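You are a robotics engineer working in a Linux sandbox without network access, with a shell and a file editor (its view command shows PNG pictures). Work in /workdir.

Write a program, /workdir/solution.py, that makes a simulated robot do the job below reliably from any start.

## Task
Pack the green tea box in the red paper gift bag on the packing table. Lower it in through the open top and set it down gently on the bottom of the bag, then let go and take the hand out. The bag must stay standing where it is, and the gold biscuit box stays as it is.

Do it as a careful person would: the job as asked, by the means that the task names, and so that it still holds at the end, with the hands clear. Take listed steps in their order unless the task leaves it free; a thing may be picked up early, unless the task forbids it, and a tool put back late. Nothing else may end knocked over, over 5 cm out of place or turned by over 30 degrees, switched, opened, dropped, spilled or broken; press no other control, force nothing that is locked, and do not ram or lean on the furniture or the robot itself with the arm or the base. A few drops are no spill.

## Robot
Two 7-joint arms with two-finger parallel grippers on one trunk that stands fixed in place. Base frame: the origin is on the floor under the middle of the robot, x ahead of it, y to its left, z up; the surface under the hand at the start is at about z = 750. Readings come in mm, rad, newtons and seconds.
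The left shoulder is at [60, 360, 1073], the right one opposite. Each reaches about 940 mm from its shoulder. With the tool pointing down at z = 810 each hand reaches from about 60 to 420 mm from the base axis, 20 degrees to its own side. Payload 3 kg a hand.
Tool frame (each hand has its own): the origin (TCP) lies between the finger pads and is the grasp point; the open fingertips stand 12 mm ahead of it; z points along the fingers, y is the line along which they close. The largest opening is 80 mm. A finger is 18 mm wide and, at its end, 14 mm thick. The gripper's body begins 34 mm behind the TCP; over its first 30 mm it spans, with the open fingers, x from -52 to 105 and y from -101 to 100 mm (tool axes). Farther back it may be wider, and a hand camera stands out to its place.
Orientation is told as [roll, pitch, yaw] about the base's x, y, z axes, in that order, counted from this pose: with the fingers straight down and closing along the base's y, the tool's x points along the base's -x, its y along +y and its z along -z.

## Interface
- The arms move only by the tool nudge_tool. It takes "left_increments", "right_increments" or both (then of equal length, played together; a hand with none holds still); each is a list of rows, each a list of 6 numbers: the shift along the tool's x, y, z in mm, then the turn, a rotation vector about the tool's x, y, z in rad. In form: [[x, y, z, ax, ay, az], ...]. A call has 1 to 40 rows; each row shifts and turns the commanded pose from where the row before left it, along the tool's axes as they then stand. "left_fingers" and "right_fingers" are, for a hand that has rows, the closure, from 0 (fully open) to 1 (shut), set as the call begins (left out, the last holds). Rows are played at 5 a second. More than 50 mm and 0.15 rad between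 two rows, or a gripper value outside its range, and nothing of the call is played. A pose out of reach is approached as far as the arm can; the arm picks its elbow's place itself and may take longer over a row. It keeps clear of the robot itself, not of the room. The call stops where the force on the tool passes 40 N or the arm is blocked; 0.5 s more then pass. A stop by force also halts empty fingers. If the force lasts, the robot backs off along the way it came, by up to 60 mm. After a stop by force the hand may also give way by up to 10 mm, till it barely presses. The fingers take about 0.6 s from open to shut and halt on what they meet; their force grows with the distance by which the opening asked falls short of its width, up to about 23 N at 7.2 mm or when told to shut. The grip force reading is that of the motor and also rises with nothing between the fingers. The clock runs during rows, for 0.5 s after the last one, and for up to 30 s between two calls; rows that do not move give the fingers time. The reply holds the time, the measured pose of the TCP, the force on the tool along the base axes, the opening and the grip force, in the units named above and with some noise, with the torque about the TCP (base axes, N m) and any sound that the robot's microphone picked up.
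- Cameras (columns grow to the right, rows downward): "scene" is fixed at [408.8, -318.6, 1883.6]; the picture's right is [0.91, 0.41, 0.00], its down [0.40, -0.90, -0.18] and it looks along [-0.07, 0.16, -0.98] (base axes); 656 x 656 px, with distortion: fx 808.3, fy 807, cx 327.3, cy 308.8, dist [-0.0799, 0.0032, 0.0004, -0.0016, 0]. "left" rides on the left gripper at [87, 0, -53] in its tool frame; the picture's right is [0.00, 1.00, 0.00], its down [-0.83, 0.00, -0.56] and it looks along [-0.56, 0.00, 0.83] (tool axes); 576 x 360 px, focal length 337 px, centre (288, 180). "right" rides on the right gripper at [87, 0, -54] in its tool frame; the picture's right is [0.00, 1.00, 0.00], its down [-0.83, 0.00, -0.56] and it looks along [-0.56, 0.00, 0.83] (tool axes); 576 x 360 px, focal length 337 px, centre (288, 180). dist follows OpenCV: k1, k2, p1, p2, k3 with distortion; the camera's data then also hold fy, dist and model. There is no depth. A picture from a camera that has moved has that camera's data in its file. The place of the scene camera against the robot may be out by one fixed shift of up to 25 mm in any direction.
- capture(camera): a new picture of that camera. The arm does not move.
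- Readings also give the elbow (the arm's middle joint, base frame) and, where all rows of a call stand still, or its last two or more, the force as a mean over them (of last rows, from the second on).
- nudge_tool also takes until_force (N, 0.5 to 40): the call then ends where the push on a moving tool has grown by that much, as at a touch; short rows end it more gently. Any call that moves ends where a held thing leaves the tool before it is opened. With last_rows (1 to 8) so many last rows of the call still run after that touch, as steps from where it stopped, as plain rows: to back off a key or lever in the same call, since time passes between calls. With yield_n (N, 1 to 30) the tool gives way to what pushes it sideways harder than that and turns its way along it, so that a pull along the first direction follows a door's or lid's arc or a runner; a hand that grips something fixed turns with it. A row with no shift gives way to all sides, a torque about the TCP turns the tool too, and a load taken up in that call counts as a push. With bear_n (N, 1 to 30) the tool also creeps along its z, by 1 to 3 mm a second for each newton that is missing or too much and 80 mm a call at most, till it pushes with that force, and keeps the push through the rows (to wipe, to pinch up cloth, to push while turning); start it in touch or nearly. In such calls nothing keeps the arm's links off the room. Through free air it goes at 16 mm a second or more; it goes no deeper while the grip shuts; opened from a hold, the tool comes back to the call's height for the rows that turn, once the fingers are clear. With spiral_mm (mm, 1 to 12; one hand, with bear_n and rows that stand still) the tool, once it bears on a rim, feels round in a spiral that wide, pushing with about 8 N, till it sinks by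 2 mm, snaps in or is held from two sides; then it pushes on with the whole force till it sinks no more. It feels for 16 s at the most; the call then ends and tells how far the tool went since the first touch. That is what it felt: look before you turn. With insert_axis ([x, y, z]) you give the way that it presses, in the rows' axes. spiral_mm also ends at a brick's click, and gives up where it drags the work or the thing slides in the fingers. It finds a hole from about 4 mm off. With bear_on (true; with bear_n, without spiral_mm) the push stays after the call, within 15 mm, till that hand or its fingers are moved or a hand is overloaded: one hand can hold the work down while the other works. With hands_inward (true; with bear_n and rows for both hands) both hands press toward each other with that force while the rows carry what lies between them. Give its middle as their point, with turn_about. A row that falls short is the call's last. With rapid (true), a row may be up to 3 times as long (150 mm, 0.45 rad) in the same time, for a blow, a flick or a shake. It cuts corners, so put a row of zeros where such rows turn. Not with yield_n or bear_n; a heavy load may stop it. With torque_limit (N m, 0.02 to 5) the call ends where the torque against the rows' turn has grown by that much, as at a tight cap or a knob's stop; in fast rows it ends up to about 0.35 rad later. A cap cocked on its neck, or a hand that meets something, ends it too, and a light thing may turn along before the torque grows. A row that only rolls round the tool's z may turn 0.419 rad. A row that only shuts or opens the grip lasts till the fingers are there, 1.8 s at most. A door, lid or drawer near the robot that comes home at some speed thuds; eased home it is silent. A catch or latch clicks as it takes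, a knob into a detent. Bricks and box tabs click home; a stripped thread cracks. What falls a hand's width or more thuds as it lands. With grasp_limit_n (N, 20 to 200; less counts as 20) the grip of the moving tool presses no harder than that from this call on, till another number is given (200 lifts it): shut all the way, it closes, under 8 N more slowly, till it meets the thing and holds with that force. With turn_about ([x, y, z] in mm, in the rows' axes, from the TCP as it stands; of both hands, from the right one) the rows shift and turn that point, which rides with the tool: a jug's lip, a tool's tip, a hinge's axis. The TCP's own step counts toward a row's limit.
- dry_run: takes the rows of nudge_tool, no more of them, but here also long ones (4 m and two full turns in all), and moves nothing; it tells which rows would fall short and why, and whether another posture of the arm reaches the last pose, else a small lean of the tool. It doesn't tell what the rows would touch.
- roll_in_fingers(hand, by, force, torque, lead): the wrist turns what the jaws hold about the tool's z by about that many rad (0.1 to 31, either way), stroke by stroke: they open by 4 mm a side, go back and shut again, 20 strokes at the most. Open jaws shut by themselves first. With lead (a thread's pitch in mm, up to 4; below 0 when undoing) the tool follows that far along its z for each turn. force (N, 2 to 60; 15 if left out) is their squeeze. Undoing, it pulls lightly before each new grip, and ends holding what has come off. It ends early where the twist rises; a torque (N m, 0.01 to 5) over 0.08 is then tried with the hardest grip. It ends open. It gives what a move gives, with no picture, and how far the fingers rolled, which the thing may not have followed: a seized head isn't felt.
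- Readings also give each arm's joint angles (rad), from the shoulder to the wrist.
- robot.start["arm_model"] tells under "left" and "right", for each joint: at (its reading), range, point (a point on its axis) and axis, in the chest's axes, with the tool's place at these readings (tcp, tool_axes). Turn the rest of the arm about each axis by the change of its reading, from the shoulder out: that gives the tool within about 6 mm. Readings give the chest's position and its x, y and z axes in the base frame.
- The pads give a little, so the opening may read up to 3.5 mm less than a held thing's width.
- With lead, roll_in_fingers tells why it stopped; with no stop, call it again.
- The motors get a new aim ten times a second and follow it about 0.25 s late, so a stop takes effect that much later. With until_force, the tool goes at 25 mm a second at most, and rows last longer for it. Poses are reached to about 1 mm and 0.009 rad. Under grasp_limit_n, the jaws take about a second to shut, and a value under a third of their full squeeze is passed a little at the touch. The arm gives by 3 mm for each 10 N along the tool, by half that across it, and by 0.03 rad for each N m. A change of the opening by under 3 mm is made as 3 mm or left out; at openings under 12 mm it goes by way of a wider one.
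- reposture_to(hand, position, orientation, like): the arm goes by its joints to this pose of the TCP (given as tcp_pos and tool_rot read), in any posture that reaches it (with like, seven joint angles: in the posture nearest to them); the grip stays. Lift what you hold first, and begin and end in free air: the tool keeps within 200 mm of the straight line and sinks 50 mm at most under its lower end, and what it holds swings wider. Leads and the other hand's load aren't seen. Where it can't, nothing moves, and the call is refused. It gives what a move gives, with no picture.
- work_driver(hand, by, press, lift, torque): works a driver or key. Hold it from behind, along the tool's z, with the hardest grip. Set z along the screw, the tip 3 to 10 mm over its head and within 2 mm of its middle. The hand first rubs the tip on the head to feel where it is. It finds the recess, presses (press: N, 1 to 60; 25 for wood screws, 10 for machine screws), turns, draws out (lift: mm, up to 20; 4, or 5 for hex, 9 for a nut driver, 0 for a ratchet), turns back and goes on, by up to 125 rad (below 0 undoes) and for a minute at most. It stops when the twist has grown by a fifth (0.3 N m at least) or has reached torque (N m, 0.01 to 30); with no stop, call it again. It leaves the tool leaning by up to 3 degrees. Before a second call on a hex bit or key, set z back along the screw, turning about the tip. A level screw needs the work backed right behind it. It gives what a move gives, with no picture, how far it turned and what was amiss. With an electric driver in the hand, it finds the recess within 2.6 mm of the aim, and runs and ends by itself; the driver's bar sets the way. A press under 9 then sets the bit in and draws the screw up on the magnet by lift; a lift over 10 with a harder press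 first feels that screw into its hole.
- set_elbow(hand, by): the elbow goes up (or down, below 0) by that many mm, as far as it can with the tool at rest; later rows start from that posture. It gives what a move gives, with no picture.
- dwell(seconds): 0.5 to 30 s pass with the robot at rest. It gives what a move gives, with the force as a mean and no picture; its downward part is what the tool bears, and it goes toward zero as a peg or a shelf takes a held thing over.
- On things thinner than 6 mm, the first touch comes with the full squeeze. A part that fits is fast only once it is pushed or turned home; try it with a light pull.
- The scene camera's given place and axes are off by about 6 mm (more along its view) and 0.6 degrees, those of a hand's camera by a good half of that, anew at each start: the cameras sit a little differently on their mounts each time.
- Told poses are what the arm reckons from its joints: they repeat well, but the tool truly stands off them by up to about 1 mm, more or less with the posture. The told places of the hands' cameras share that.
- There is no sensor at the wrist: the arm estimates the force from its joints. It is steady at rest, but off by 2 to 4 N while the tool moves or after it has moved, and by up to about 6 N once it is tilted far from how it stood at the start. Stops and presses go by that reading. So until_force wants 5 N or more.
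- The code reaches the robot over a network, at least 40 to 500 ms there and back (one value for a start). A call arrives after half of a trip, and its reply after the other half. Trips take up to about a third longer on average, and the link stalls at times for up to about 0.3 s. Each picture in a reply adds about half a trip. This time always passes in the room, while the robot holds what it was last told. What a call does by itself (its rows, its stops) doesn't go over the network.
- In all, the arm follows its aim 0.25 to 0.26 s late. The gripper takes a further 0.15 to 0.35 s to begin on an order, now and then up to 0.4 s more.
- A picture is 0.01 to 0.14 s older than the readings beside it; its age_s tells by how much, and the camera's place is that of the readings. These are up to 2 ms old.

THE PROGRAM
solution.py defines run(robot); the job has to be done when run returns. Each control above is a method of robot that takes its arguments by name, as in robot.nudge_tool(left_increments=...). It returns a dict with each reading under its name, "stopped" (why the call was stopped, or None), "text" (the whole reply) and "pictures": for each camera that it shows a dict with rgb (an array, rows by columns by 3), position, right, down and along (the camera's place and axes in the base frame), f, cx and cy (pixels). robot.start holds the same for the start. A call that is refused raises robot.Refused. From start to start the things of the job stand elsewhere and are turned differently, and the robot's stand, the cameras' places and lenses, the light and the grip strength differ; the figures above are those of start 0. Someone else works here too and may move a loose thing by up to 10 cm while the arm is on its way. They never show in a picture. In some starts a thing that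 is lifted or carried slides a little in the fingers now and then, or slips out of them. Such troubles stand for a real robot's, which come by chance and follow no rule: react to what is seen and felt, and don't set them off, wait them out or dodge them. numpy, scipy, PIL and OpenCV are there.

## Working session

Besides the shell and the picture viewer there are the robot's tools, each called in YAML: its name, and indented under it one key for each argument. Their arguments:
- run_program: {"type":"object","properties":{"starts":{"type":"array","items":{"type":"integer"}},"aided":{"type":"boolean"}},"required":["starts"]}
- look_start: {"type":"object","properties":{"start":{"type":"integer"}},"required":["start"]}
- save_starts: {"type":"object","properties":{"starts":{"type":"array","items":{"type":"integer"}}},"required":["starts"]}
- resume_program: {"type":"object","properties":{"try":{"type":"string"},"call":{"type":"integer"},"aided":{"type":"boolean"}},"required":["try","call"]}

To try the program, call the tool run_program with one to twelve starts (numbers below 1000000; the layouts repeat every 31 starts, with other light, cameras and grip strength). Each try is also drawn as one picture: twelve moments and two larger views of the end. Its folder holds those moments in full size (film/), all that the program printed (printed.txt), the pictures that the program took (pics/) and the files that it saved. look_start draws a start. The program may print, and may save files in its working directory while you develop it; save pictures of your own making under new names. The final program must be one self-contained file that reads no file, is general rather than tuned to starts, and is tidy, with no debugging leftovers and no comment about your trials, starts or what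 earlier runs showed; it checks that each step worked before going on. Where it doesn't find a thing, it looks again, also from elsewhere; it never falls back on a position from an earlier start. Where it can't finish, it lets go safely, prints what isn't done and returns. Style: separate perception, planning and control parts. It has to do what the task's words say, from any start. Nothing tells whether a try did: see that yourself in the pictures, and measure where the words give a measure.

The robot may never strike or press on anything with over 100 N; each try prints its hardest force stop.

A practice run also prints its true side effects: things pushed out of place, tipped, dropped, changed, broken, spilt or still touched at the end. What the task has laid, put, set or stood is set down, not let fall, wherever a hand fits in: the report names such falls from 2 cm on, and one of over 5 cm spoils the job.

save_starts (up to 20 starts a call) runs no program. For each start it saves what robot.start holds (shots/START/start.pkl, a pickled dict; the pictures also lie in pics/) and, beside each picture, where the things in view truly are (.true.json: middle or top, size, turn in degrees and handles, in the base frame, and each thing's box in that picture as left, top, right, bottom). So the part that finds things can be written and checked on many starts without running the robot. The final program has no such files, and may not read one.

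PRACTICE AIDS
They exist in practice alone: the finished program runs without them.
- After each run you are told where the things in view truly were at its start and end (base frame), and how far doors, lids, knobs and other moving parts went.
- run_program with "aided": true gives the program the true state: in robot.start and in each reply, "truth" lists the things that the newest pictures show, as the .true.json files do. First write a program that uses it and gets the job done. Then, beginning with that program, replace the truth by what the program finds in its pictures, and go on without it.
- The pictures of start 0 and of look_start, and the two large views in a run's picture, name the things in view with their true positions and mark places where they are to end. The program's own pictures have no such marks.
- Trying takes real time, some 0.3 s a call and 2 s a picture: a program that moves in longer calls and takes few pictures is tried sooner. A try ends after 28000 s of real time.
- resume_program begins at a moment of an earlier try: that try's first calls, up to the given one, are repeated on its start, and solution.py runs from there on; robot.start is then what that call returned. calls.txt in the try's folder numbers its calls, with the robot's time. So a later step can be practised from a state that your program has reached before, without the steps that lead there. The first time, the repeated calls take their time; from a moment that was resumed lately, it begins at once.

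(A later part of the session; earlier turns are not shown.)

```bash
cd /workdir && sed -n 1,400p src/2_planning.py
```

```text
# ======================================================================================================
# Planning
# ======================================================================================================

FULL_OPENING = 80.0
CAMERA_IN_TOOL = np.array([87.0, 0.0, -54.0])
CAMERA_SLANT = np.radians(34.2)     # between the hand camera's view and the fingers
LOOK_AHEAD = np.radians(8.5)        # the middle of the picture's free part lies this far above its centre
TRAVEL_Z = RIM_Z + 45.0             # the lowest point of hand and load stays above this on the way
FLOORS = (TABLE_Z + 20.0, TABLE_Z + 150.0, TRAVEL_Z)    # a load goes no higher than it has to
SLIDE_FLOOR = TABLE_Z + 35.0        # lower down, a load that has slid in the fingers may meet the table
PARKING_Z, PARKING_RADIUS = RIM_Z + 280.0, 320.0        # of an idle hand, from its shoulder
PILLAR_SIZE = (150.0, 150.0, 480.0)                     # what of an arm stays round its shoulder in any posture
SWIVELS = (0.0, 0.5, -0.5)          # turns of the upper arm that give different postures for one pose
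STAND_OFF = 85.0                    # from where a grasp is checked, along the fingers
RELEASE_OPENING, PEN_OPENING = 56.0, 44.0
AMPLE = 12.0                        # the room left to things that are not to be touched
MARGINS = ((AMPLE, 6.0), (1.0,), (-8.0,))               # less will do where things stand too close for more

PACKING_LEAN = np.radians(22.0)
PACKING_OFFSET, PACKING_DEPTH = 28.0, 9.0     # the grip's place: behind the box's middle, below its top
ENTRY_ALONG = 56.0                            # the hand passes between the cord handle and the bag's end

# The way in: the TCP's place across the bag, its height, and how much of an eased lean may still be left.
# The box enters in the middle, the hand steps back to let the camera in, then forward for its rear housing.
ENTRY = ((-28, 460, 1.0), (-28, 370, 0.8), (-28, 310, 0.45), (-51, 292, 0), (-51, 268, 0), (-39, 248, 0), (-39, 225, 0),
         (-43, 180, 0))

# Tipping a flat box up: one fingertip hooks behind it while the other presses on its top. Each row holds the
# box's turn, the hook's shift outward and upward from its circle round the front edge, and the hand's roll.
HOOK = np.array([0.0, -40.0, 12.0])
HOOK_BEARING, HOOK_RADIUS, PIVOT_AHEAD = np.radians(19.8), 95.7, 50.0
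TIPPING = ((0, -13, 5, -9), (0, 0, 5, -9), (0, 0, -8.5, -9), (0, 0, -8.5, -9), (12, 0, -8.5, 3), (24, 0, -8, 15),
           (36, 0, -5, 27), (48, 0, -1, 35), (60, 0, 0, 36), (72, 0, 2, 36), (86, 0, 6, 36))

# Dragging a box under the fingertips: they lean, so as to bear on it with an edge, and turn it only along a wide bend.
FINGERTIP = np.array([9.0, 7.0, 12.0])
DRAG_OPENINGS, DRAG_BEND, DRAG_MISS = (64.0, 30.0), 120.0, 15.0

# Spheres (x, y, z, radius) in the tool's frame: palm, rear housing, camera, flange and wrist; then one finger.
HAND_SPHERES = np.array([*([0, y, z, 26] for y in (-76, -38, 0, 38, 76) for z in (-61, -88)),
                         [-40, 0, -65, 23], [92.5, 0, -68, 18.5], [55, 0, -85, 12],
                         [0, 70, -133, 27], [0, -70, -133, 27],
                         [0, 0, -140, 46], [0, 0, -190, 50], [0, 0, -240, 50]], float)
FINGER_SPHERES = np.array([*([x, 7, z, 7] for x in (-3, 3) for z in (4, -7)),
                           [0, 11, -19, 10], [0, 15, -31, 11]], float)
BOX_EDGES = np.array([p for p in product(np.linspace(-0.5, 0.5, 5), repeat=3) if np.sum(np.abs(p) == 0.5) > 1])


@dataclass
class Scene:
    bag: Bag = None
    tea: Block = None
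    gold: Block = None
    clutter: Clutter = None

    @property
    def bystanders(self):
        """What no part of the robot may touch while it handles the tea box."""
        return [thing for thing in (self.bag and self.bag.block, self.gold, self.clutter) if thing]

    @property
    def everything(self):
        return self.bystanders + [self.tea] * bool(self.tea)


def as_spheres(points):
    return np.column_stack([points, np.zeros(len(points))])


def edge_spheres(box):
    return as_spheres(box.centre + (BOX_EDGES * box.size) @ box.axes.T)


def hand_spheres(pose, opening):
    finger = FINGER_SPHERES + [0, opening / 2, 0, 0]
    spheres = np.vstack([HAND_SPHERES, finger, finger * [1, -1, 1, 1]])
    return np.column_stack([pose.point + spheres[:, :3] @ pose.axes.T, spheres[:, 3]])


def lowest(spheres):
    return np.min(spheres[:, 2] - spheres[:, 3])


def gap_to(spheres, obstacles):
    return min((np.min(obstacle.distance(spheres[:, :3]) - spheres[:, 3]) for obstacle in obstacles), default=np.inf)


def gap_between(spheres, others):
    return np.min(cdist(spheres[:, :3], others[:, :3]) - spheres[:, 3:] - others[:, 3])


def first_of(plans):
    return next(filter(None, plans), None)


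# ---- One arm -----------------------------------------------------------------------------------------

class Chain:
    """The kinematics of one arm."""

    def __init__(self, hand, model, chest, joints, tool):
        self.hand, self.tool = hand, Frame(np.zeros(3), np.eye(3))
        self.outward = 1.0 if hand == "left" else -1.0
        self.rest = np.array(model["at"], float)
        self.points = chest.point + np.array(model["point"]) @ chest.axes.T
        self.axes = np.array(model["axis"]) @ chest.axes.T
        self.axes /= np.linalg.norm(self.axes, axis=1, keepdims=True)
        self.low, self.high = (np.array(model["range"]) + [0.15, -0.15]).T
        self.middle = (self.low + self.high) / 2
        self.low[[3, 5]] = 0.62, 0.2        # a straight elbow or wrist can't follow a line
        self.pillars = [Block.resting(self.shoulder * [1, side, 1], 0.0, PILLAR_SIZE) for side in (1, -1)]
        self.twists = np.zeros((len(self.rest), 4, 4))
        self.twists[:, :3, :3] = np.cross(np.eye(3), self.axes[:, None])
        self.twists[:, :3, 3] = np.cross(self.points, self.axes)
        moved = self.forward(joints)[2]
        self.tool = Frame((tool.point - moved.point) @ moved.axes, moved.axes.T @ tool.axes)
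        points, _, stretched = self.forward(np.where(np.arange(len(joints)) == 3, self.low, joints))
        self.span = np.linalg.norm(points[5] - self.shoulder)
        self.wrist = (points[5] - stretched.point) @ stretched.axes

    @property
    def shoulder(self):
        return self.points[0]

    def forward(self, joints):
        """The points and axes of the joints, and the tool's frame."""
        angles = (joints - self.rest)[:, None, None]
        turns = np.eye(4) + np.sin(angles) * self.twists + (1 - np.cos(angles)) * (self.twists @ self.twists)
        links = np.array(list(accumulate(turns, np.matmul)))
        turned, shifts = links[:, :3, :3], links[:, :3, 3]
        return ((turned @ self.points[..., None])[..., 0] + shifts, (turned @ self.axes[..., None])[..., 0],
                Frame(turned[-1] @ self.tool.point + shifts[-1], turned[-1] @ self.tool.axes))

    def is_too_far(self, pose):
        """Whether the wrist would have to be farther from the shoulder than the arm is long."""
        x, y, z = (self.shoulder - pose.point) @ pose.axes
        return np.hypot(np.hypot(x, y) - np.hypot(*self.wrist[:2]), z - self.wrist[2]) > self.span + 3.0

    def track(self, joints, pose, length=500.0):
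        """The nearest joints that give the pose, or None."""
        for _ in range(10):
            points, axes, tool = self.forward(joints)
            turn = cv2.Rodrigues(pose.axes @ tool.axes.T)[0][:, 0]
            error = np.concatenate([(pose.point - tool.point) / length, turn])
            if np.linalg.norm(error) < 2e-3:
                return joints
            jacobian = np.hstack([np.cross(axes, tool.point - points) / length, axes]).T
            joints = joints + jacobian.T @ np.linalg.solve(jacobian @ jacobian.T + 1e-4 * np.eye(6), error)
        return None

    def link_spheres(self, joints):
        points, axes, _ = self.forward(joints)
        wrist, bulge = points[5], -78 * self.outward * axes[5]
        upper_arm = np.linspace(points[0], points[2], 4)[1:]
        forearm = np.linspace(points[3], wrist, 5)[:-1] + np.outer([0, 0.2, 0.6, 0.9], bulge)
        centres = np.vstack([upper_arm, forearm, wrist, wrist + bulge / 2, wrist + bulge])
        return np.column_stack([centres, [70] * 3 + [70, 60, 45, 42] + [52] * 3])


@dataclass(frozen=True, eq=False)
class Stance:
    """An arm's state: where it is, how far its fingers are open and what they hold, in the tool's frame."""
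    chain: Chain
    pose: Pose
    joints: np.ndarray
    opening: float = FULL_OPENING
    load: Block = None

    def tool_spheres(self, pose):
        """Hand and load, were the hand in that pose."""
        hand = hand_spheres(pose, self.opening)
        return np.vstack([hand, edge_spheres(self.load.carried_by(pose))]) if self.load else hand

    @cached_property
    def spheres(self):
        return np.vstack([self.tool_spheres(self.pose), self.chain.link_spheres(self.joints)])

    def room_to_pillars(self, margin):
        """What is left over the room that hand and wrist need from them, and the forearm from the other arm's."""
        hand, forearm, wrist = self.spheres[:len(HAND_SPHERES)], self.spheres[-7:-3], self.spheres[-3:]
        own, other = self.chain.pillars
        return min(gap_to(hand, [own, other]) - 50.0, gap_to(wrist, [own, other]) - 10.0,
                   gap_to(forearm, [other]) - (55.0 if margin >= AMPLE / 2 else 15.0))

    def above(self, pose, floor=TRAVEL_Z):
        """That pose, raised as far as hand and load need to be above the floor."""
        return pose.shifted(max(floor - lowest(self.tool_spheres(pose)), 0) * UP)


@dataclass
class Motion:
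    start: Stance
    waypoints: list
    stances: list     # close together along the way

    @property
    def hand(self):
        return self.start.chain.hand

    @property
    def end(self):
        return self.stances[-1]

    @property
    def spheres(self):
        return np.vstack([stance.spheres for stance in self.stances])

    def keeps_clear(self, obstacles, margin):
        """Whether it stays that far from each obstacle, or draws away from one that it begins nearer to."""
        for obstacle in obstacles:
            at_start = gap_to(self.start.spheres, [obstacle]) - 1.0
            for stance in self.stances:
                gone = flat_distance(stance.pose.point, self.start.pose.point)
                if gap_to(stance.spheres, [obstacle]) < min(margin, at_start + 0.1 * gone):
                    return False
        least = min(0.0, self.start.room_to_pillars(margin) - 1.0)
        return (lowest(self.spheres) > TABLE_Z - 10.0
                and all(stance.room_to_pillars(margin) > least for stance in self.stances))


def follow(stance, waypoints):
    """The motion along the waypoints, or None if the arm can't make it."""
    if any(map(stance.chain.is_too_far, waypoints)):
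        return None
    low, high = np.minimum(stance.chain.low, stance.joints - 0.02), np.maximum(stance.chain.high, stance.joints + 0.02)
    stances = [stance]
    for waypoint in waypoints:
        for pose in stances[-1].pose.steps_to(waypoint, 25.0 if stance.load else 50.0, 0.25):
            joints = stance.chain.track(stances[-1].joints, pose)
            if joints is None or np.any((joints < low) | (joints > high)):
                return None
            stances.append(replace(stance, pose=pose, joints=joints))
    return Motion(stance, list(waypoints), stances[1:])


def plainest(stance, target, swivel):
    """The arm in its plainest posture, facing the target, with the upper arm turned by swivel."""
    chain = stance.chain
    joints = np.array([azimuth(target - chain.shoulder) - swivel, 0.0, swivel, 1.6, 0.0, 1.5, chain.middle[6]])
    return replace(stance, pose=Pose.of(chain.forward(joints)[2]), joints=joints)


def repostured(stance, swivel):
    """The same pose, reached from the plainest posture; or None."""
    motion = follow(plainest(stance, stance.pose.point, swivel), [stance.pose])
    return motion and motion.end


# ---- Free motions ------------------------------------------------------------------------------------

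def plan_travel(stance, goal, obstacles, margin=AMPLE, floor=TRAVEL_Z):
    """Up to the floor, over and down to the goal, turning whichever way round the wrist allows."""
    start, end = stance.above(stance.pose, floor), stance.above(goal, floor)
    if stance.chain.is_too_far(goal) or stance.chain.is_too_far(end):
        return None
    short = wrap(end.heading - start.heading)
    inward = at_height(stance.chain.shoulder - (start.point + end.point) / 2, 0)
    swings = [short] + [short - np.copysign(2 * np.pi, short)] * (floor >= TRAVEL_Z)
    for detour, swing in product((0.0, 0.2, -0.3), swings):
        over = [start.towards(end, share, swing).shifted(np.sin(np.pi * share) * detour * inward)
                for share in np.linspace(0, 1, 7)]
        motion = follow(stance, [stance.above(pose, floor) for pose in over] + [goal])
        if motion and motion.keeps_clear(obstacles, margin):
            return motion
    return None


def can_leave(stance, way, obstacles, margin):
    """Whether the arm can go that way and then straight up."""
    motion = follow(stance, way + [stance.above(way[-1])])
    return bool(motion) and motion.keeps_clear(obstacles, margin)


def plan_stroke(stance, way, obstacles, margin):
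    """The motion along that way, if it keeps clear and the arm can rise from its end."""
    motion = follow(stance, way)
    clear = motion and motion.keeps_clear(obstacles, margin) and can_leave(motion.end, way[-1:], obstacles, margin)
    return motion if clear else None


def plan_lift(stance, obstacles):
    """Take hand and load up over the bag's height, drifting away from whatever stands close."""
    def crowding(motion):
        gaps = np.array([gap_to(passing.spheres, obstacles) for passing in motion.stances])
        return np.sum(np.maximum(25.0 - gaps, 0) ** 2) + flat_distance(stance.pose.point, motion.end.pose.point)

    drifts = [np.zeros(3)] + [25.0 * direction(stance.pose.heading + k * np.pi / 4) for k in range(8)]
    raised = (stance.pose.shifted(drift + 60 * UP) for drift in drifts)
    motions = (follow(stance, [pose, stance.above(pose)]) for pose in raised)
    return min(filter(None, motions), key=crowding, default=None)


def look_pose(target, heading, distance, slant):
    """The pose whose camera sees the target from that distance, and that far from straight above on its own side."""
    pose = Pose(target + distance * (np.cos(slant) * UP + np.sin(slant) * direction(heading)),
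                heading, slant - CAMERA_SLANT + LOOK_AHEAD)
    return pose.shifted(-pose.axes @ CAMERA_IN_TOOL)


def plan_look(stances, target, headings, distance, obstacles):
    """A motion to see the target from as nearly above as an arm can; earlier stances are preferred."""
    for slants, stance in product(((0, -12, 12), (-24, 24, -36, 36)), stances):
        near_first = sorted(headings, key=lambda heading: abs(wrap(heading - stance.pose.heading)))
        for slant, heading in product(np.radians(slants), near_first):
            goal = stance.above(look_pose(target, heading, distance, slant), TRAVEL_Z + 30)
            motion = plan_travel(stance, goal, obstacles)
            if motion:
                return motion
    return None


def plan_giving_way(idle, busy, swept, obstacles, margin):
    """The shortest motion that takes the idle arm out of the space that the busy one is going to sweep.

    The hand ends high and near its own shoulder, where no furniture stands; it rises last if the busy arm is above it.
    """
    shoulder = at_height(idle.chain.shoulder, PARKING_Z)
    bearing, needed = azimuth(idle.pose.point - shoulder), min(margin, gap_between(idle.spheres, busy.spheres)) - 10
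    for swing, turn in product(idle.chain.outward * np.radians(np.arange(0, 130, 10)), (0.0, 1.0, -1.0)):
        pose = Pose(shoulder + PARKING_RADIUS * direction(bearing + swing), idle.pose.heading + swing + turn, 0.0)
        if gap_between(idle.tool_spheres(pose), swept) < margin + 30:
            continue
        for z in (PARKING_Z, idle.above(pose.raised_to(TRAVEL_Z)).point[2]):
            away = plan_travel(idle, pose.raised_to(z), obstacles)
            motion = away and follow(idle, away.waypoints + [pose])
            if (motion and gap_between(motion.end.spheres, swept) > margin
                    and gap_between(motion.spheres, busy.spheres) > needed):
                return motion
    return None


# ---- Picking up and putting down ---------------------------------------------------------------------

@dataclass(frozen=True, eq=False)
class Grip:
    """How the fingers take a resting box, or the pen, across its width."""
    heading: float      # about the box's length, one way or the other
    lean: float
    offset: float       # of the TCP from the box's middle, away from the camera
    depth: float        # of the TCP below the box's top
    opening: float

    def on(self, box):
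        heading = self.heading + wrap(box.yaw - self.heading, np.pi)
        top = box.centre + box.size[2] / 2 * UP
        return Pose(top - self.offset * direction(heading) - self.depth * UP, heading, self.lean)


@dataclass
class Pick:
    grip: Grip
    approach: Motion
    descent: Motion
    loaded: Stance


def hand_sweep(pose, opening):
    """The space that the open hand needs between a pose and its stand-off."""
    return np.vstack([hand_spheres(pose.backed(back), opening) for back in np.linspace(0, STAND_OFF, 7)])


def hand_fits(grip, thing, obstacles, margin):
    spheres = hand_sweep(grip.on(thing), grip.opening)
    return gap_to(spheres, obstacles) > margin and gap_to(spheres, [thing]) > 2.0


def plan_pick(stance, grip, thing, obstacles, margin):
    if not hand_fits(grip, thing, obstacles, margin):
        return None
    pose = grip.on(thing)
    approach = plan_travel(replace(stance, opening=grip.opening), pose.backed(STAND_OFF), obstacles + [thing], margin)
    descent = approach and follow(approach.end, [pose])
    if not descent or not descent.keeps_clear(obstacles, margin):
        return None
    return Pick(grip, approach, descent, replace(descent.end, opening=thing.size[1], load=thing.seen_from(pose)))


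def resting_pose(pose, load):
    """That pose at the height at which the load touches the table."""
    return pose.shifted((TABLE_Z - load.carried_by(pose).corners[:, 2].min()) * UP)


def level_lean(pose, load):
    """The lean nearest to the pose's at which the load stands level."""
    height_axis = load.carried_by(pose).axes[:, 2]
    return pose.lean - wrap(np.arctan2(height_axis @ direction(pose.heading), height_axis[2]), np.pi / 2)


def as_resting(box):
    """A level box with its sides named as it rests."""
    upward = int(np.argmax(np.abs(box.axes[2])))
    length, width = sorted(set(range(3)) - {upward}, key=lambda axis: -box.size[axis])
    size = tuple(box.size[axis] for axis in (length, width, upward))
    return Block.resting(box.centre, azimuth(box.axes[:, length]), size)


def pose_to_put(load, place, heading, lean):
    """A pose that has the load's middle over that place."""
    pose = Pose(np.zeros(3), heading, lean)
```

```bash
cd /workdir && sed -n 400,740p src/2_planning.py
```

```text
    pose = Pose(np.zeros(3), heading, lean)
    return pose.shifted(at_height(place - load.carried_by(pose).centre, TABLE_Z))


def has_room_to_put(pose, load, obstacles, margin):
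    resting = resting_pose(pose, load)
    spheres = np.vstack([hand_sweep(resting, RELEASE_OPENING), edge_spheres(load.carried_by(resting))])
    return gap_to(spheres, obstacles) > margin


def plan_put(stance, pose, obstacles, margin, floor):
    """Carry the load to above where it rests with the hand in that pose; the rest of the way down is felt."""
    if not has_room_to_put(pose, stance.load, obstacles, margin):
        return None
    resting = resting_pose(pose, stance.load)
    motion = plan_travel(stance, stance.above(resting, min(floor, SLIDE_FLOOR)), obstacles, margin, floor)
    freed = motion and replace(motion.end, opening=RELEASE_OPENING, load=None)
    return motion if freed and can_leave(freed, [resting, resting.backed(STAND_OFF)], obstacles, margin) else None


# ---- Into the bag ------------------------------------------------------------------------------------

@dataclass(frozen=True, eq=False)
class Entry:
    """One of the ways into the bag."""
    side: int           # towards which end
    twist: float        # turns the camera towards the bag's middle
    ease: float         # less lean above the bag, where the arm reaches less far

    def waypoints(self, bag, lean=PACKING_LEAN):
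        heading = bag.yaw + np.pi / 2 + self.side * self.twist
        return [Pose(bag.point(self.side * ENTRY_ALONG, across - 60 * np.sin(self.ease * share), height),
                     heading, lean - self.ease * share) for across, height, share in ENTRY]


@dataclass
class Packing:
    entry: Entry
    carry: Motion
    descent: Motion
    rim_gap: float      # between wrist and rim when the box stands on the bottom


def plan_packing(stance, scene):
    """Carry the held box over the bag and lower it to the bottom, by the plainest way that leaves the wrist room."""
    rim, packings = as_spheres(scene.bag.rim_points + 4 * UP), []
    for ease, twist in product(np.radians([0, 10, 20]), np.radians([5, 13])):
        for entry in (Entry(side, twist, ease) for side in (1, -1)):
            waypoints = entry.waypoints(scene.bag)
            carry = plan_travel(stance, waypoints[0], scene.bystanders)
            descent = carry and follow(carry.end, waypoints[1:] + [resting_pose(waypoints[-1], stance.load)])
            if descent:
                rim_gap = gap_between(stance.chain.link_spheres(descent.end.joints), rim)
                packings.append(Packing(entry, carry, descent, rim_gap))
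        if any(packing.rim_gap > -4.0 for packing in packings):
            break
    usable = [packing for packing in packings if packing.rim_gap > -10.0]
    return max(usable, key=lambda packing: packing.rim_gap, default=None)


def packing_grips(box):
    return [Grip(box.yaw + flip, PACKING_LEAN, PACKING_OFFSET, PACKING_DEPTH, opening)
            for opening, flip in product((70.0, 54.0), (0.0, np.pi))]


def can_pack(stance, scene):
    """Whether that arm could lower the box into the bag at all."""
    box = Block.resting(np.zeros(2), 0.0, UPRIGHT)
    loaded = replace(stance, opening=UPRIGHT[1], load=box.seen_from(packing_grips(box)[0].on(box)))
    return any(plan_packing(plainest(loaded, scene.bag.centre, swivel), scene) for swivel in SWIVELS)


# ---- The next step -----------------------------------------------------------------------------------

@dataclass
class Pack:
    """Take the upright box into the bag."""
    pick: Pick
    lift: Motion


@dataclass
class Move:
    """Take a thing and put it down elsewhere or another way up."""
    pick: Pick
    carry: Motion


@dataclass
class Tip:
    """Turn the flat box, which is too wide to grip, onto its side."""
    approach: Motion
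    stroke: Motion
    after: Block


@dataclass
class Drag:
    """Slide the box over the table under the fingertips."""
    approach: Motion
    stroke: Motion
    after: Block


def shifting_grips(box):
    """Grips for taking the box elsewhere as it is, the plainest first, each with the lean at which it is let go."""
    leans, offsets = (0, -20, 20, -35, 35, -50), (0, 18, -18, 35, -35)
    holds = sorted(product(leans, offsets), key=lambda hold: abs(hold[0]) + abs(hold[1]))
    return [(Grip(box.yaw + flip, np.radians(lean), offset, depth, opening), np.radians(lean))
            for (opening, depth), (lean, offset), flip in product(((70.0, 14.0), (54.0, 9.0)), holds, (0.0, np.pi))]


def standing_grips(box):
    """Grips near one end of a box on its side, each with the lean at which the box then stands upright."""
    return [(Grip(box.yaw + flip, lean, -np.sign(lean) * 45.0, 22.0, opening), lean - np.sign(lean) * np.pi / 2)
            for opening, lean, flip in product((70.0, 56.0), np.radians([-45, 35, -55, -35]), (0.0, np.pi))]


def tipping_way(box, outward, side):
    pivot = at_height(box.centre, TABLE_Z) + PIVOT_AHEAD * direction(outward)
    way = []
    for turn, ahead, higher, roll in TIPPING:
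        bearing = HOOK_BEARING + np.radians(turn)
        hook = (pivot + (ahead - HOOK_RADIUS * np.cos(bearing)) * direction(outward)
                + (higher + HOOK_RADIUS * np.sin(bearing)) * UP)
        pose = Pose(hook, outward + side * np.pi / 2, 0.0, side * np.radians(roll))
        way.append(pose.shifted(-pose.axes @ (HOOK * [1, side, 1])))
    return way


def pressing_poses(box, opening):
    """Poses in which both fingertips touch the box's top, the most central and upright first."""
    spots = [box.axes @ [along, across, box.size[2] / 2] for along, across in product((0, 40, -40), (0, 22, -22))]
    for spot, lean, bearing in product(sorted(spots, key=np.linalg.norm), np.radians([15, -15, 30, -30, 45, -45]),
                                       np.radians(np.arange(90, 450, 30))):
        pose = Pose(box.centre + spot, box.yaw + bearing, lean)
        tips = pose.point + np.outer([1, -1], (opening / 2 + FINGERTIP[1]) * pose.axes[:, 1])
        if np.all(box.distance(tips - 10 * UP) < -5.0):
            yield pose.shifted(-pose.axes @ (FINGERTIP * [np.sign(lean), 0, 1]))


def sliding_path(box, goal, count=9):
    turn = wrap(goal.yaw - box.yaw, np.pi)
    return [Block.resting(box.centre + share * (goal.centre - box.centre), box.yaw + share * turn, box.size)
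            for share in np.linspace(0, 1, count)]


def can_slide(box, goal, obstacles):
    """Whether the way is long enough for the turn, and leaves room to each obstacle or no less than there is."""
    length = flat_distance(box.centre, goal.centre)
    if length < 20 + DRAG_BEND * abs(wrap(goal.yaw - box.yaw, np.pi)):
        return False
    swept = np.vstack([edge_spheres(block) for block in sliding_path(box, goal, 2 + int(length / 12))])
    return all(gap_to(swept, [obstacle]) > min(AMPLE / 2, gap_to(edge_spheres(box), [obstacle]) - 1.0)
               for obstacle in obstacles)


class StepPlanner:
    """Finds the step that takes the tea box on: from flat to its side, from there upright, from there into the bag.

    Where there is no room or no reach for that, the box is first shifted to a place that has both.
    """

    def __init__(self, stances, packers):
        self.stances = stances
        self.packing_stances = [stance for stance in stances if stance.chain.hand in packers]
        self.readiness = {}

    def next_step(self, scene):
        plans = {FLAT: (self.tipping, self.dragging), ON_SIDE: (self.standing_up, self.shifting, self.dragging),
                 UPRIGHT: (self.packing, self.shifting)}[scene.tea.size]
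        return first_of(plan(scene, margin) for margins in MARGINS for plan in plans for margin in margins)

    def is_ready(self, scene):
        """Whether the box could be taken on from there with room to spare."""
        place = (*scene.tea.centre.round(), round(wrap(scene.tea.yaw, np.pi), 2))
        if place not in self.readiness:
            onward = {FLAT: self.tipping, ON_SIDE: self.standing_up, UPRIGHT: self.packing}[scene.tea.size]
            self.readiness[place] = bool(onward(scene, AMPLE + 5))
        return self.readiness[place]

    def is_ready_round(self, goal, scene):
        """Whether the box is ready at that goal, and also where it misses it by a little."""
        misses = [np.zeros(3)] + [DRAG_MISS * direction(k * np.pi / 2) for k in range(4)]
        return all(self.is_ready(replace(scene, tea=replace(goal, centre=goal.centre + miss))) for miss in misses)

    @staticmethod
    def free_places(scene, size, stances):
        """Bare places for a box of that size within easy reach of those arms; near and roomy ones first."""
        places = level_grid(30.0, TABLE_Z).reshape(-1, 3)
        reach = cdist(places[:, :2], [stance.chain.shoulder[:2] for stance in stances])
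        room = np.min([thing.distance(places) for thing in scene.bystanders], axis=0) - np.hypot(*size[:2]) / 2
        crowding = np.interp(room, (0.0, 60.0, 130.0), (270.0, 90.0, 0.0))
        cost = np.linalg.norm(places - scene.tea.centre, axis=1) + crowding
        usable = np.any((reach > 330) & (reach < 690), axis=1) & (room > 5.0)
        return places[usable][np.argsort(cost[usable])]

    def packing(self, scene, margin):
        for stance, grip in product(self.packing_stances, packing_grips(scene.tea)):
            pick = plan_pick(stance, grip, scene.tea, scene.bystanders, margin)
            lift = pick and plan_lift(pick.loaded, scene.bystanders)
            if lift and plan_packing(lift.end, scene):
                return Pack(pick, lift)
        return None

    def picks(self, grips, scene, margin):
        """The first few picks from each stance with those grips, each with its lean for letting go."""
        for stance in self.stances:
            picks = ((plan_pick(stance, grip, scene.tea, scene.bystanders, margin), lean) for grip, lean in grips)
            yield from islice((pair for pair in picks if pair[0]), 3)

    def endings(self, loaded, lean, scene):
        """Poses at which the held box can be let go, each with the scene that it leaves; short ways first."""
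        size = as_resting(loaded.load.carried_by(replace(loaded.pose, lean=lean))).size
        places = self.free_places(scene, size, self.packing_stances)[:60]
        swings = [0, 45, -45, 90, -90] + [135, -135, 170, -170] * (size != scene.tea.size)
        options = sorted(product(enumerate(places), swings), key=lambda option: option[0][0] + abs(option[1]) / 15)
        for (_, place), swing in options:
            pose = pose_to_put(loaded.load, place, loaded.pose.heading + np.radians(swing), lean)
            after = replace(scene, tea=Block.resting(place, pose.heading, size))
            grips = packing_grips(after.tea) if size == UPRIGHT else dict(standing_grips(after.tea))
            if ((size != scene.tea.size or displacement(after.tea, scene.tea, 65.0) > 20.0)
                    and has_room_to_put(pose, loaded.load, scene.bystanders, AMPLE)
                    and any(hand_fits(grip, after.tea, scene.bystanders, AMPLE + 5) for grip in grips)):
                yield pose, after

    def moving(self, grips, scene, margin):
        choices = ((pick, *ending) for pick, lean in self.picks(grips, scene, margin)
                   for ending in islice(self.endings(pick.loaded, lean, scene), 70))
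        for floor, same_choices in zip(FLOORS, tee(choices, len(FLOORS))):
            for pick, pose, after in same_choices:
                carry = plan_put(pick.loaded, pose, scene.bystanders, AMPLE, floor)
                if carry and self.is_ready(after):
                    return Move(pick, carry)
        return None

    def shifting(self, scene, margin):
        return self.moving(shifting_grips(scene.tea), scene, margin)

    def standing_up(self, scene, margin):
        return self.moving(standing_grips(scene.tea), scene, margin)

    def stroking(self, way, opening, scene, margin):
        """The approach to a way of the open fingers and the stroke along it, or None."""
        stances = [replace(stance, opening=opening) for stance in self.stances
                   if not any(map(stance.chain.is_too_far, way))]
        if not stances or gap_to(np.vstack([hand_spheres(pose, opening) for pose in way]), scene.bystanders) < margin:
            return None
        for chain in dict.fromkeys(stance.chain for stance in stances):
            trial = repostured(Stance(chain, way[0], chain.rest), 0.0)
            for stance in stances if trial and follow(trial, way[1:]) else ():
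                approach = stance.chain is chain and plan_travel(stance, way[0], scene.everything, margin)
                stroke = approach and plan_stroke(approach.end, way[1:], scene.bystanders, margin)
                if stroke:
                    return approach, stroke
        return None

    def tipping(self, scene, margin):
        box = scene.tea
        landings = {outward: Block.resting(box.centre + (PIVOT_AHEAD + 30) * direction(outward), box.yaw, ON_SIDE)
                    for outward in (box.yaw + np.pi / 2, box.yaw - np.pi / 2)}
        room = {outward: gap_to(edge_spheres(landed), scene.bystanders) for outward, landed in landings.items()}
        for outward, side in product(sorted(room, key=room.get, reverse=True), (1, -1)):
            way = tipping_way(box, outward, side)
            way = [way[0].shifted(STAND_OFF * UP), *way, way[-1].shifted(STAND_OFF * UP)]
            motions = room[outward] > max(margin, 1.0) and self.stroking(way, FULL_OPENING, scene, margin)
            if motions:
                return Tip(*motions, landings[outward])
        return None

    def drag_goals(self, scene):
        """Where the box could slide: to where it can be taken on, else one slide short of that, else to more room."""
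        box, obstacles, direct, indirect = scene.tea, scene.bystanders, [], []
        places = self.free_places(scene, box.size, self.stances)[:150]
        for place, turn in product(places, np.radians([0, 30, -30, 60, -60, 89])):
            goal = Block.resting(place, box.yaw + turn, box.size)
            if can_slide(box, goal, obstacles):
                direct.append(goal)
                if self.is_ready_round(goal, scene):
                    yield goal
            else:
                indirect.append(goal)
        yield from (goal for goal in direct if self.is_ready(replace(scene, tea=goal)))
        targets = list(islice((goal for goal in indirect if self.is_ready(replace(scene, tea=goal))), 6))
        stopovers = (goal for goal in direct if any(can_slide(goal, target, obstacles) for target in targets))
        yield from islice(stopovers, 20)
        rooms = {goal: gap_to(edge_spheres(goal), obstacles) for goal in [box] + direct}
        yield from sorted((goal for goal in direct if rooms[goal] > rooms[box] + 15), key=rooms.get, reverse=True)[:20]

    def dragging(self, scene, margin):
        presses = ((opening, pose) for opening in DRAG_OPENINGS for pose in pressing_poses(scene.tea, opening)
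                   if not all(stance.chain.is_too_far(pose) for stance in self.stances)
                   and gap_to(hand_sweep(pose, opening), scene.bystanders) > margin)
        presses = list(islice(presses, 80))
        for goal in islice(self.drag_goals(scene), 40) if presses else ():
            for opening, pose in presses:
                way = [pose.going_with(scene.tea, box) for box in sliding_path(scene.tea, goal)]
                way = [pose.backed(STAND_OFF), *way, way[-1].shifted(STAND_OFF * UP)]
                motions = self.stroking(way, opening, scene, margin)
                if motions:
                    return Drag(*motions, goal)
        return None


def poses_to_put_back(stance, taken_from, scene):
    """Where a held box can be let go: where it came from, or else at the nearest free places."""
    yield taken_from
    endings = StepPlanner([stance], [stance.chain.hand]).endings(stance, level_lean(taken_from, stance.load), scene)
    yield from (pose for pose, _ in islice(endings, 20))


# ---- Laying the pen back -----------------------------------------------------------------------------

def is_in_place(thing, before):
    return flat_distance(thing.centre, before.centre) < 30.0 and abs(wrap(thing.yaw - before.yaw)) < np.radians(18)


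def pen_grips(pen):
    """Grips with the fingertips just above the table, the plainest first."""
    holds = sorted(product((0, -20, 20, -35, 35, -50), (0, 20, -20, 40, -40)), key=lambda hold: np.abs(hold).sum())
    for (lean, offset), flip in product(holds, (0.0, np.pi)):
        lean = np.radians(lean)
        height = 2.0 + FINGERTIP @ [abs(np.sin(lean)), 0, np.cos(lean)]
        yield Grip(pen.yaw + flip, lean, offset, PEN[2] - height, PEN_OPENING)


def plan_pen_return(stances, pen, before, obstacles):
    """The move that lays the pen as it lay before, or nearly so; or None."""
    places = [before.centre] + [before.centre + 18.0 * direction(before.yaw + k * np.pi / 4) for k in range(8)]
    for margin, floor, stance, grip in product((AMPLE, 6.0, 1.0), FLOORS, stances, pen_grips(pen)):
        pick = plan_pick(stance, grip, pen, obstacles, margin)
        for place in places if pick else ():
            pose = pose_to_put(pick.loaded.load, place, grip.heading + before.yaw - pen.yaw, grip.lean)
            carry = plan_put(pick.loaded, pose, obstacles, margin, floor)
            if carry:
                return Move(pick, carry)
    return None
```

```bash
cd /workdir && cat src/3_control.py
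```

```text
# ======================================================================================================
# Control
# ======================================================================================================

ROWS_PER_CALL = 40
TOOL_AT_ZERO = np.diag([-1.0, 1.0, -1.0])
GUARD_FORCE, TOUCH_FORCE, DRAG_FORCE = 10.0, 6.0, 12.0

# The longest shift and turn of one row.
EMPTY_PACE, LOADED_PACE, GENTLE_PACE = (40.0, 0.13), (25.0, 0.08), (12.0, 0.06)
TIP_PACE, DRAG_PACE, CAREFUL_PACE, TOUCH_PACE = (5.0, 0.06), (2.5, 0.025), (5.0, 0.03), (1.5, 0.03)


class Setback(Exception):
    """A step did not turn out as it should."""


class Slip(Setback):
    def __init__(self, place):
        super().__init__("the load slipped out of the fingers")
        self.place = place


class Body:
    """Moves the arms and keeps their readings."""

    def __init__(self, robot):
        self.robot, self.readings = robot, robot.start
        chest = Frame(np.array(robot.start["chest position"], float), np.array(robot.start["chest axes"], float).T)
        self.chains = {hand: Chain(hand, robot.start["arm_model"][hand], chest, self.joints(hand), self.tool(hand))
                       for hand in HANDS}
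        self.loads = dict.fromkeys(HANDS)

    def tool(self, hand):
        axes = Rotation.from_euler("xyz", self.readings[f"{hand}_tool_rot"]).as_matrix() @ TOOL_AT_ZERO
        return Frame(np.array(self.readings[f"{hand}_tcp_pos"], float), axes)

    def pose(self, hand):
        return Pose.of(self.tool(hand))

    def opening(self, hand):
        return self.readings[f"{hand}_gripper_width"]

    def joints(self, hand):
        return np.array(self.readings[f"{hand}_joint angles"], float)

    def stance(self, hand):
        return Stance(self.chains[hand], self.pose(hand), self.joints(hand), self.opening(hand), self.loads[hand])

    def grips(self, hand, load):
        return abs(self.opening(hand) - load.size[1]) < 6.0

    def picture(self, camera):
        return self.robot.capture(camera=camera)["pictures"][camera]

    def command(self, control, **arguments):
        """Gives the reason for a stop, or None."""
        try:
            self.readings = control(**arguments)
        except self.robot.Refused as refusal:
            raise Setback(f"a move was refused ({refusal})") from refusal
        for holder in HANDS:
            if self.loads[holder] and not self.grips(holder, self.loads[holder]):
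                self.loads[holder] = None
                raise Slip(self.tool(holder).point)
        return self.readings["stopped"]

    def nudge(self, hand, rows, **options):
        return self.command(self.robot.nudge_tool, **{f"{hand}_increments": rows}, **options)

    def assume(self, stance):
        """Change to that posture of the arm; the hand ends where it is."""
        hand = stance.chain.hand
        if np.abs(stance.joints - self.joints(hand)).max() > 0.1:
            stopped = self.command(self.robot.reposture_to, hand=hand, like=stance.joints.tolist(),
                                   position=self.readings[f"{hand}_tcp_pos"],
                                   orientation=self.readings[f"{hand}_tool_rot"])
            if stopped:
                raise Setback(f"the {hand} arm did not change its posture ({stopped})")

    def play(self, hand, waypoints, pace, **options):
        """Go along the waypoints; gives why the hand did not get to their end, or None."""
        poses = [self.pose(hand)]
        for waypoint in waypoints:
            poses += poses[-1].steps_to(waypoint, *pace)
        for first in range(0, len(poses) - 1, ROWS_PER_CALL):
            part = poses[first:first + ROWS_PER_CALL + 1]
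            rows = [[*map(float, (b.point - a.point) @ a.axes), *map(float, turn_vector(a.axes.T @ b.axes))]
                    for a, b in zip(part, part[1:])]
            stopped = self.nudge(hand, rows, **options)
            if stopped:
                return stopped
            tool, aim = self.tool(hand), part[-1]
            shift, turn = aim.point - tool.point, turn_vector(tool.axes.T @ aim.axes)
            if np.linalg.norm(shift) > 10 or np.linalg.norm(turn) > 0.05:
                return "the arm fell short"
        return None

    def move(self, hand, waypoints, pace=None, **options):
        stopped = self.play(hand, waypoints, pace or (LOADED_PACE if self.loads[hand] else EMPTY_PACE), **options)
        if stopped:
            raise Setback(f"a move of the {hand} hand ended early ({stopped})")

    def feel_along(self, hand, waypoints):
        self.move(hand, waypoints, CAREFUL_PACE, until_force=GUARD_FORCE)

    def back_off(self, hand, distance):
        self.move(hand, [self.pose(hand).backed(distance)], LOADED_PACE)

    def set_fingers(self, hand, opening):
        self.loads[hand] = None
        for _ in range(3):
            if abs(self.opening(hand) - opening) < 2.0:
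                return
            self.nudge(hand, [[0.0] * 6] * 4, **{f"{hand}_fingers": 1 - opening / FULL_OPENING})
        raise Setback("the fingers did not open")

    def take(self, hand, load):
        self.nudge(hand, [[0.0] * 6] * 5, **{f"{hand}_fingers": 1.0})
        if not self.grips(hand, load):
            raise Setback("the fingers did not get hold")
        self.loads[hand] = load

    def touch_down(self, hand, slack):
        """Lower the load until it stands at the table's height; it may have slid down in the fingers by slack."""
        resting, height = resting_pose(self.pose(hand), self.loads[hand]), np.inf
        for _ in range(4):
            stopped = self.play(hand, [resting.shifted(-6 * UP)], TOUCH_PACE, until_force=TOUCH_FORCE)
            before, height = height, self.tool(hand).point[2] - resting.point[2]
            if height < 3.0 or (height < slack and before - height < 2.0):
                return
        raise Setback(f"the load did not come to rest ({stopped})")
```

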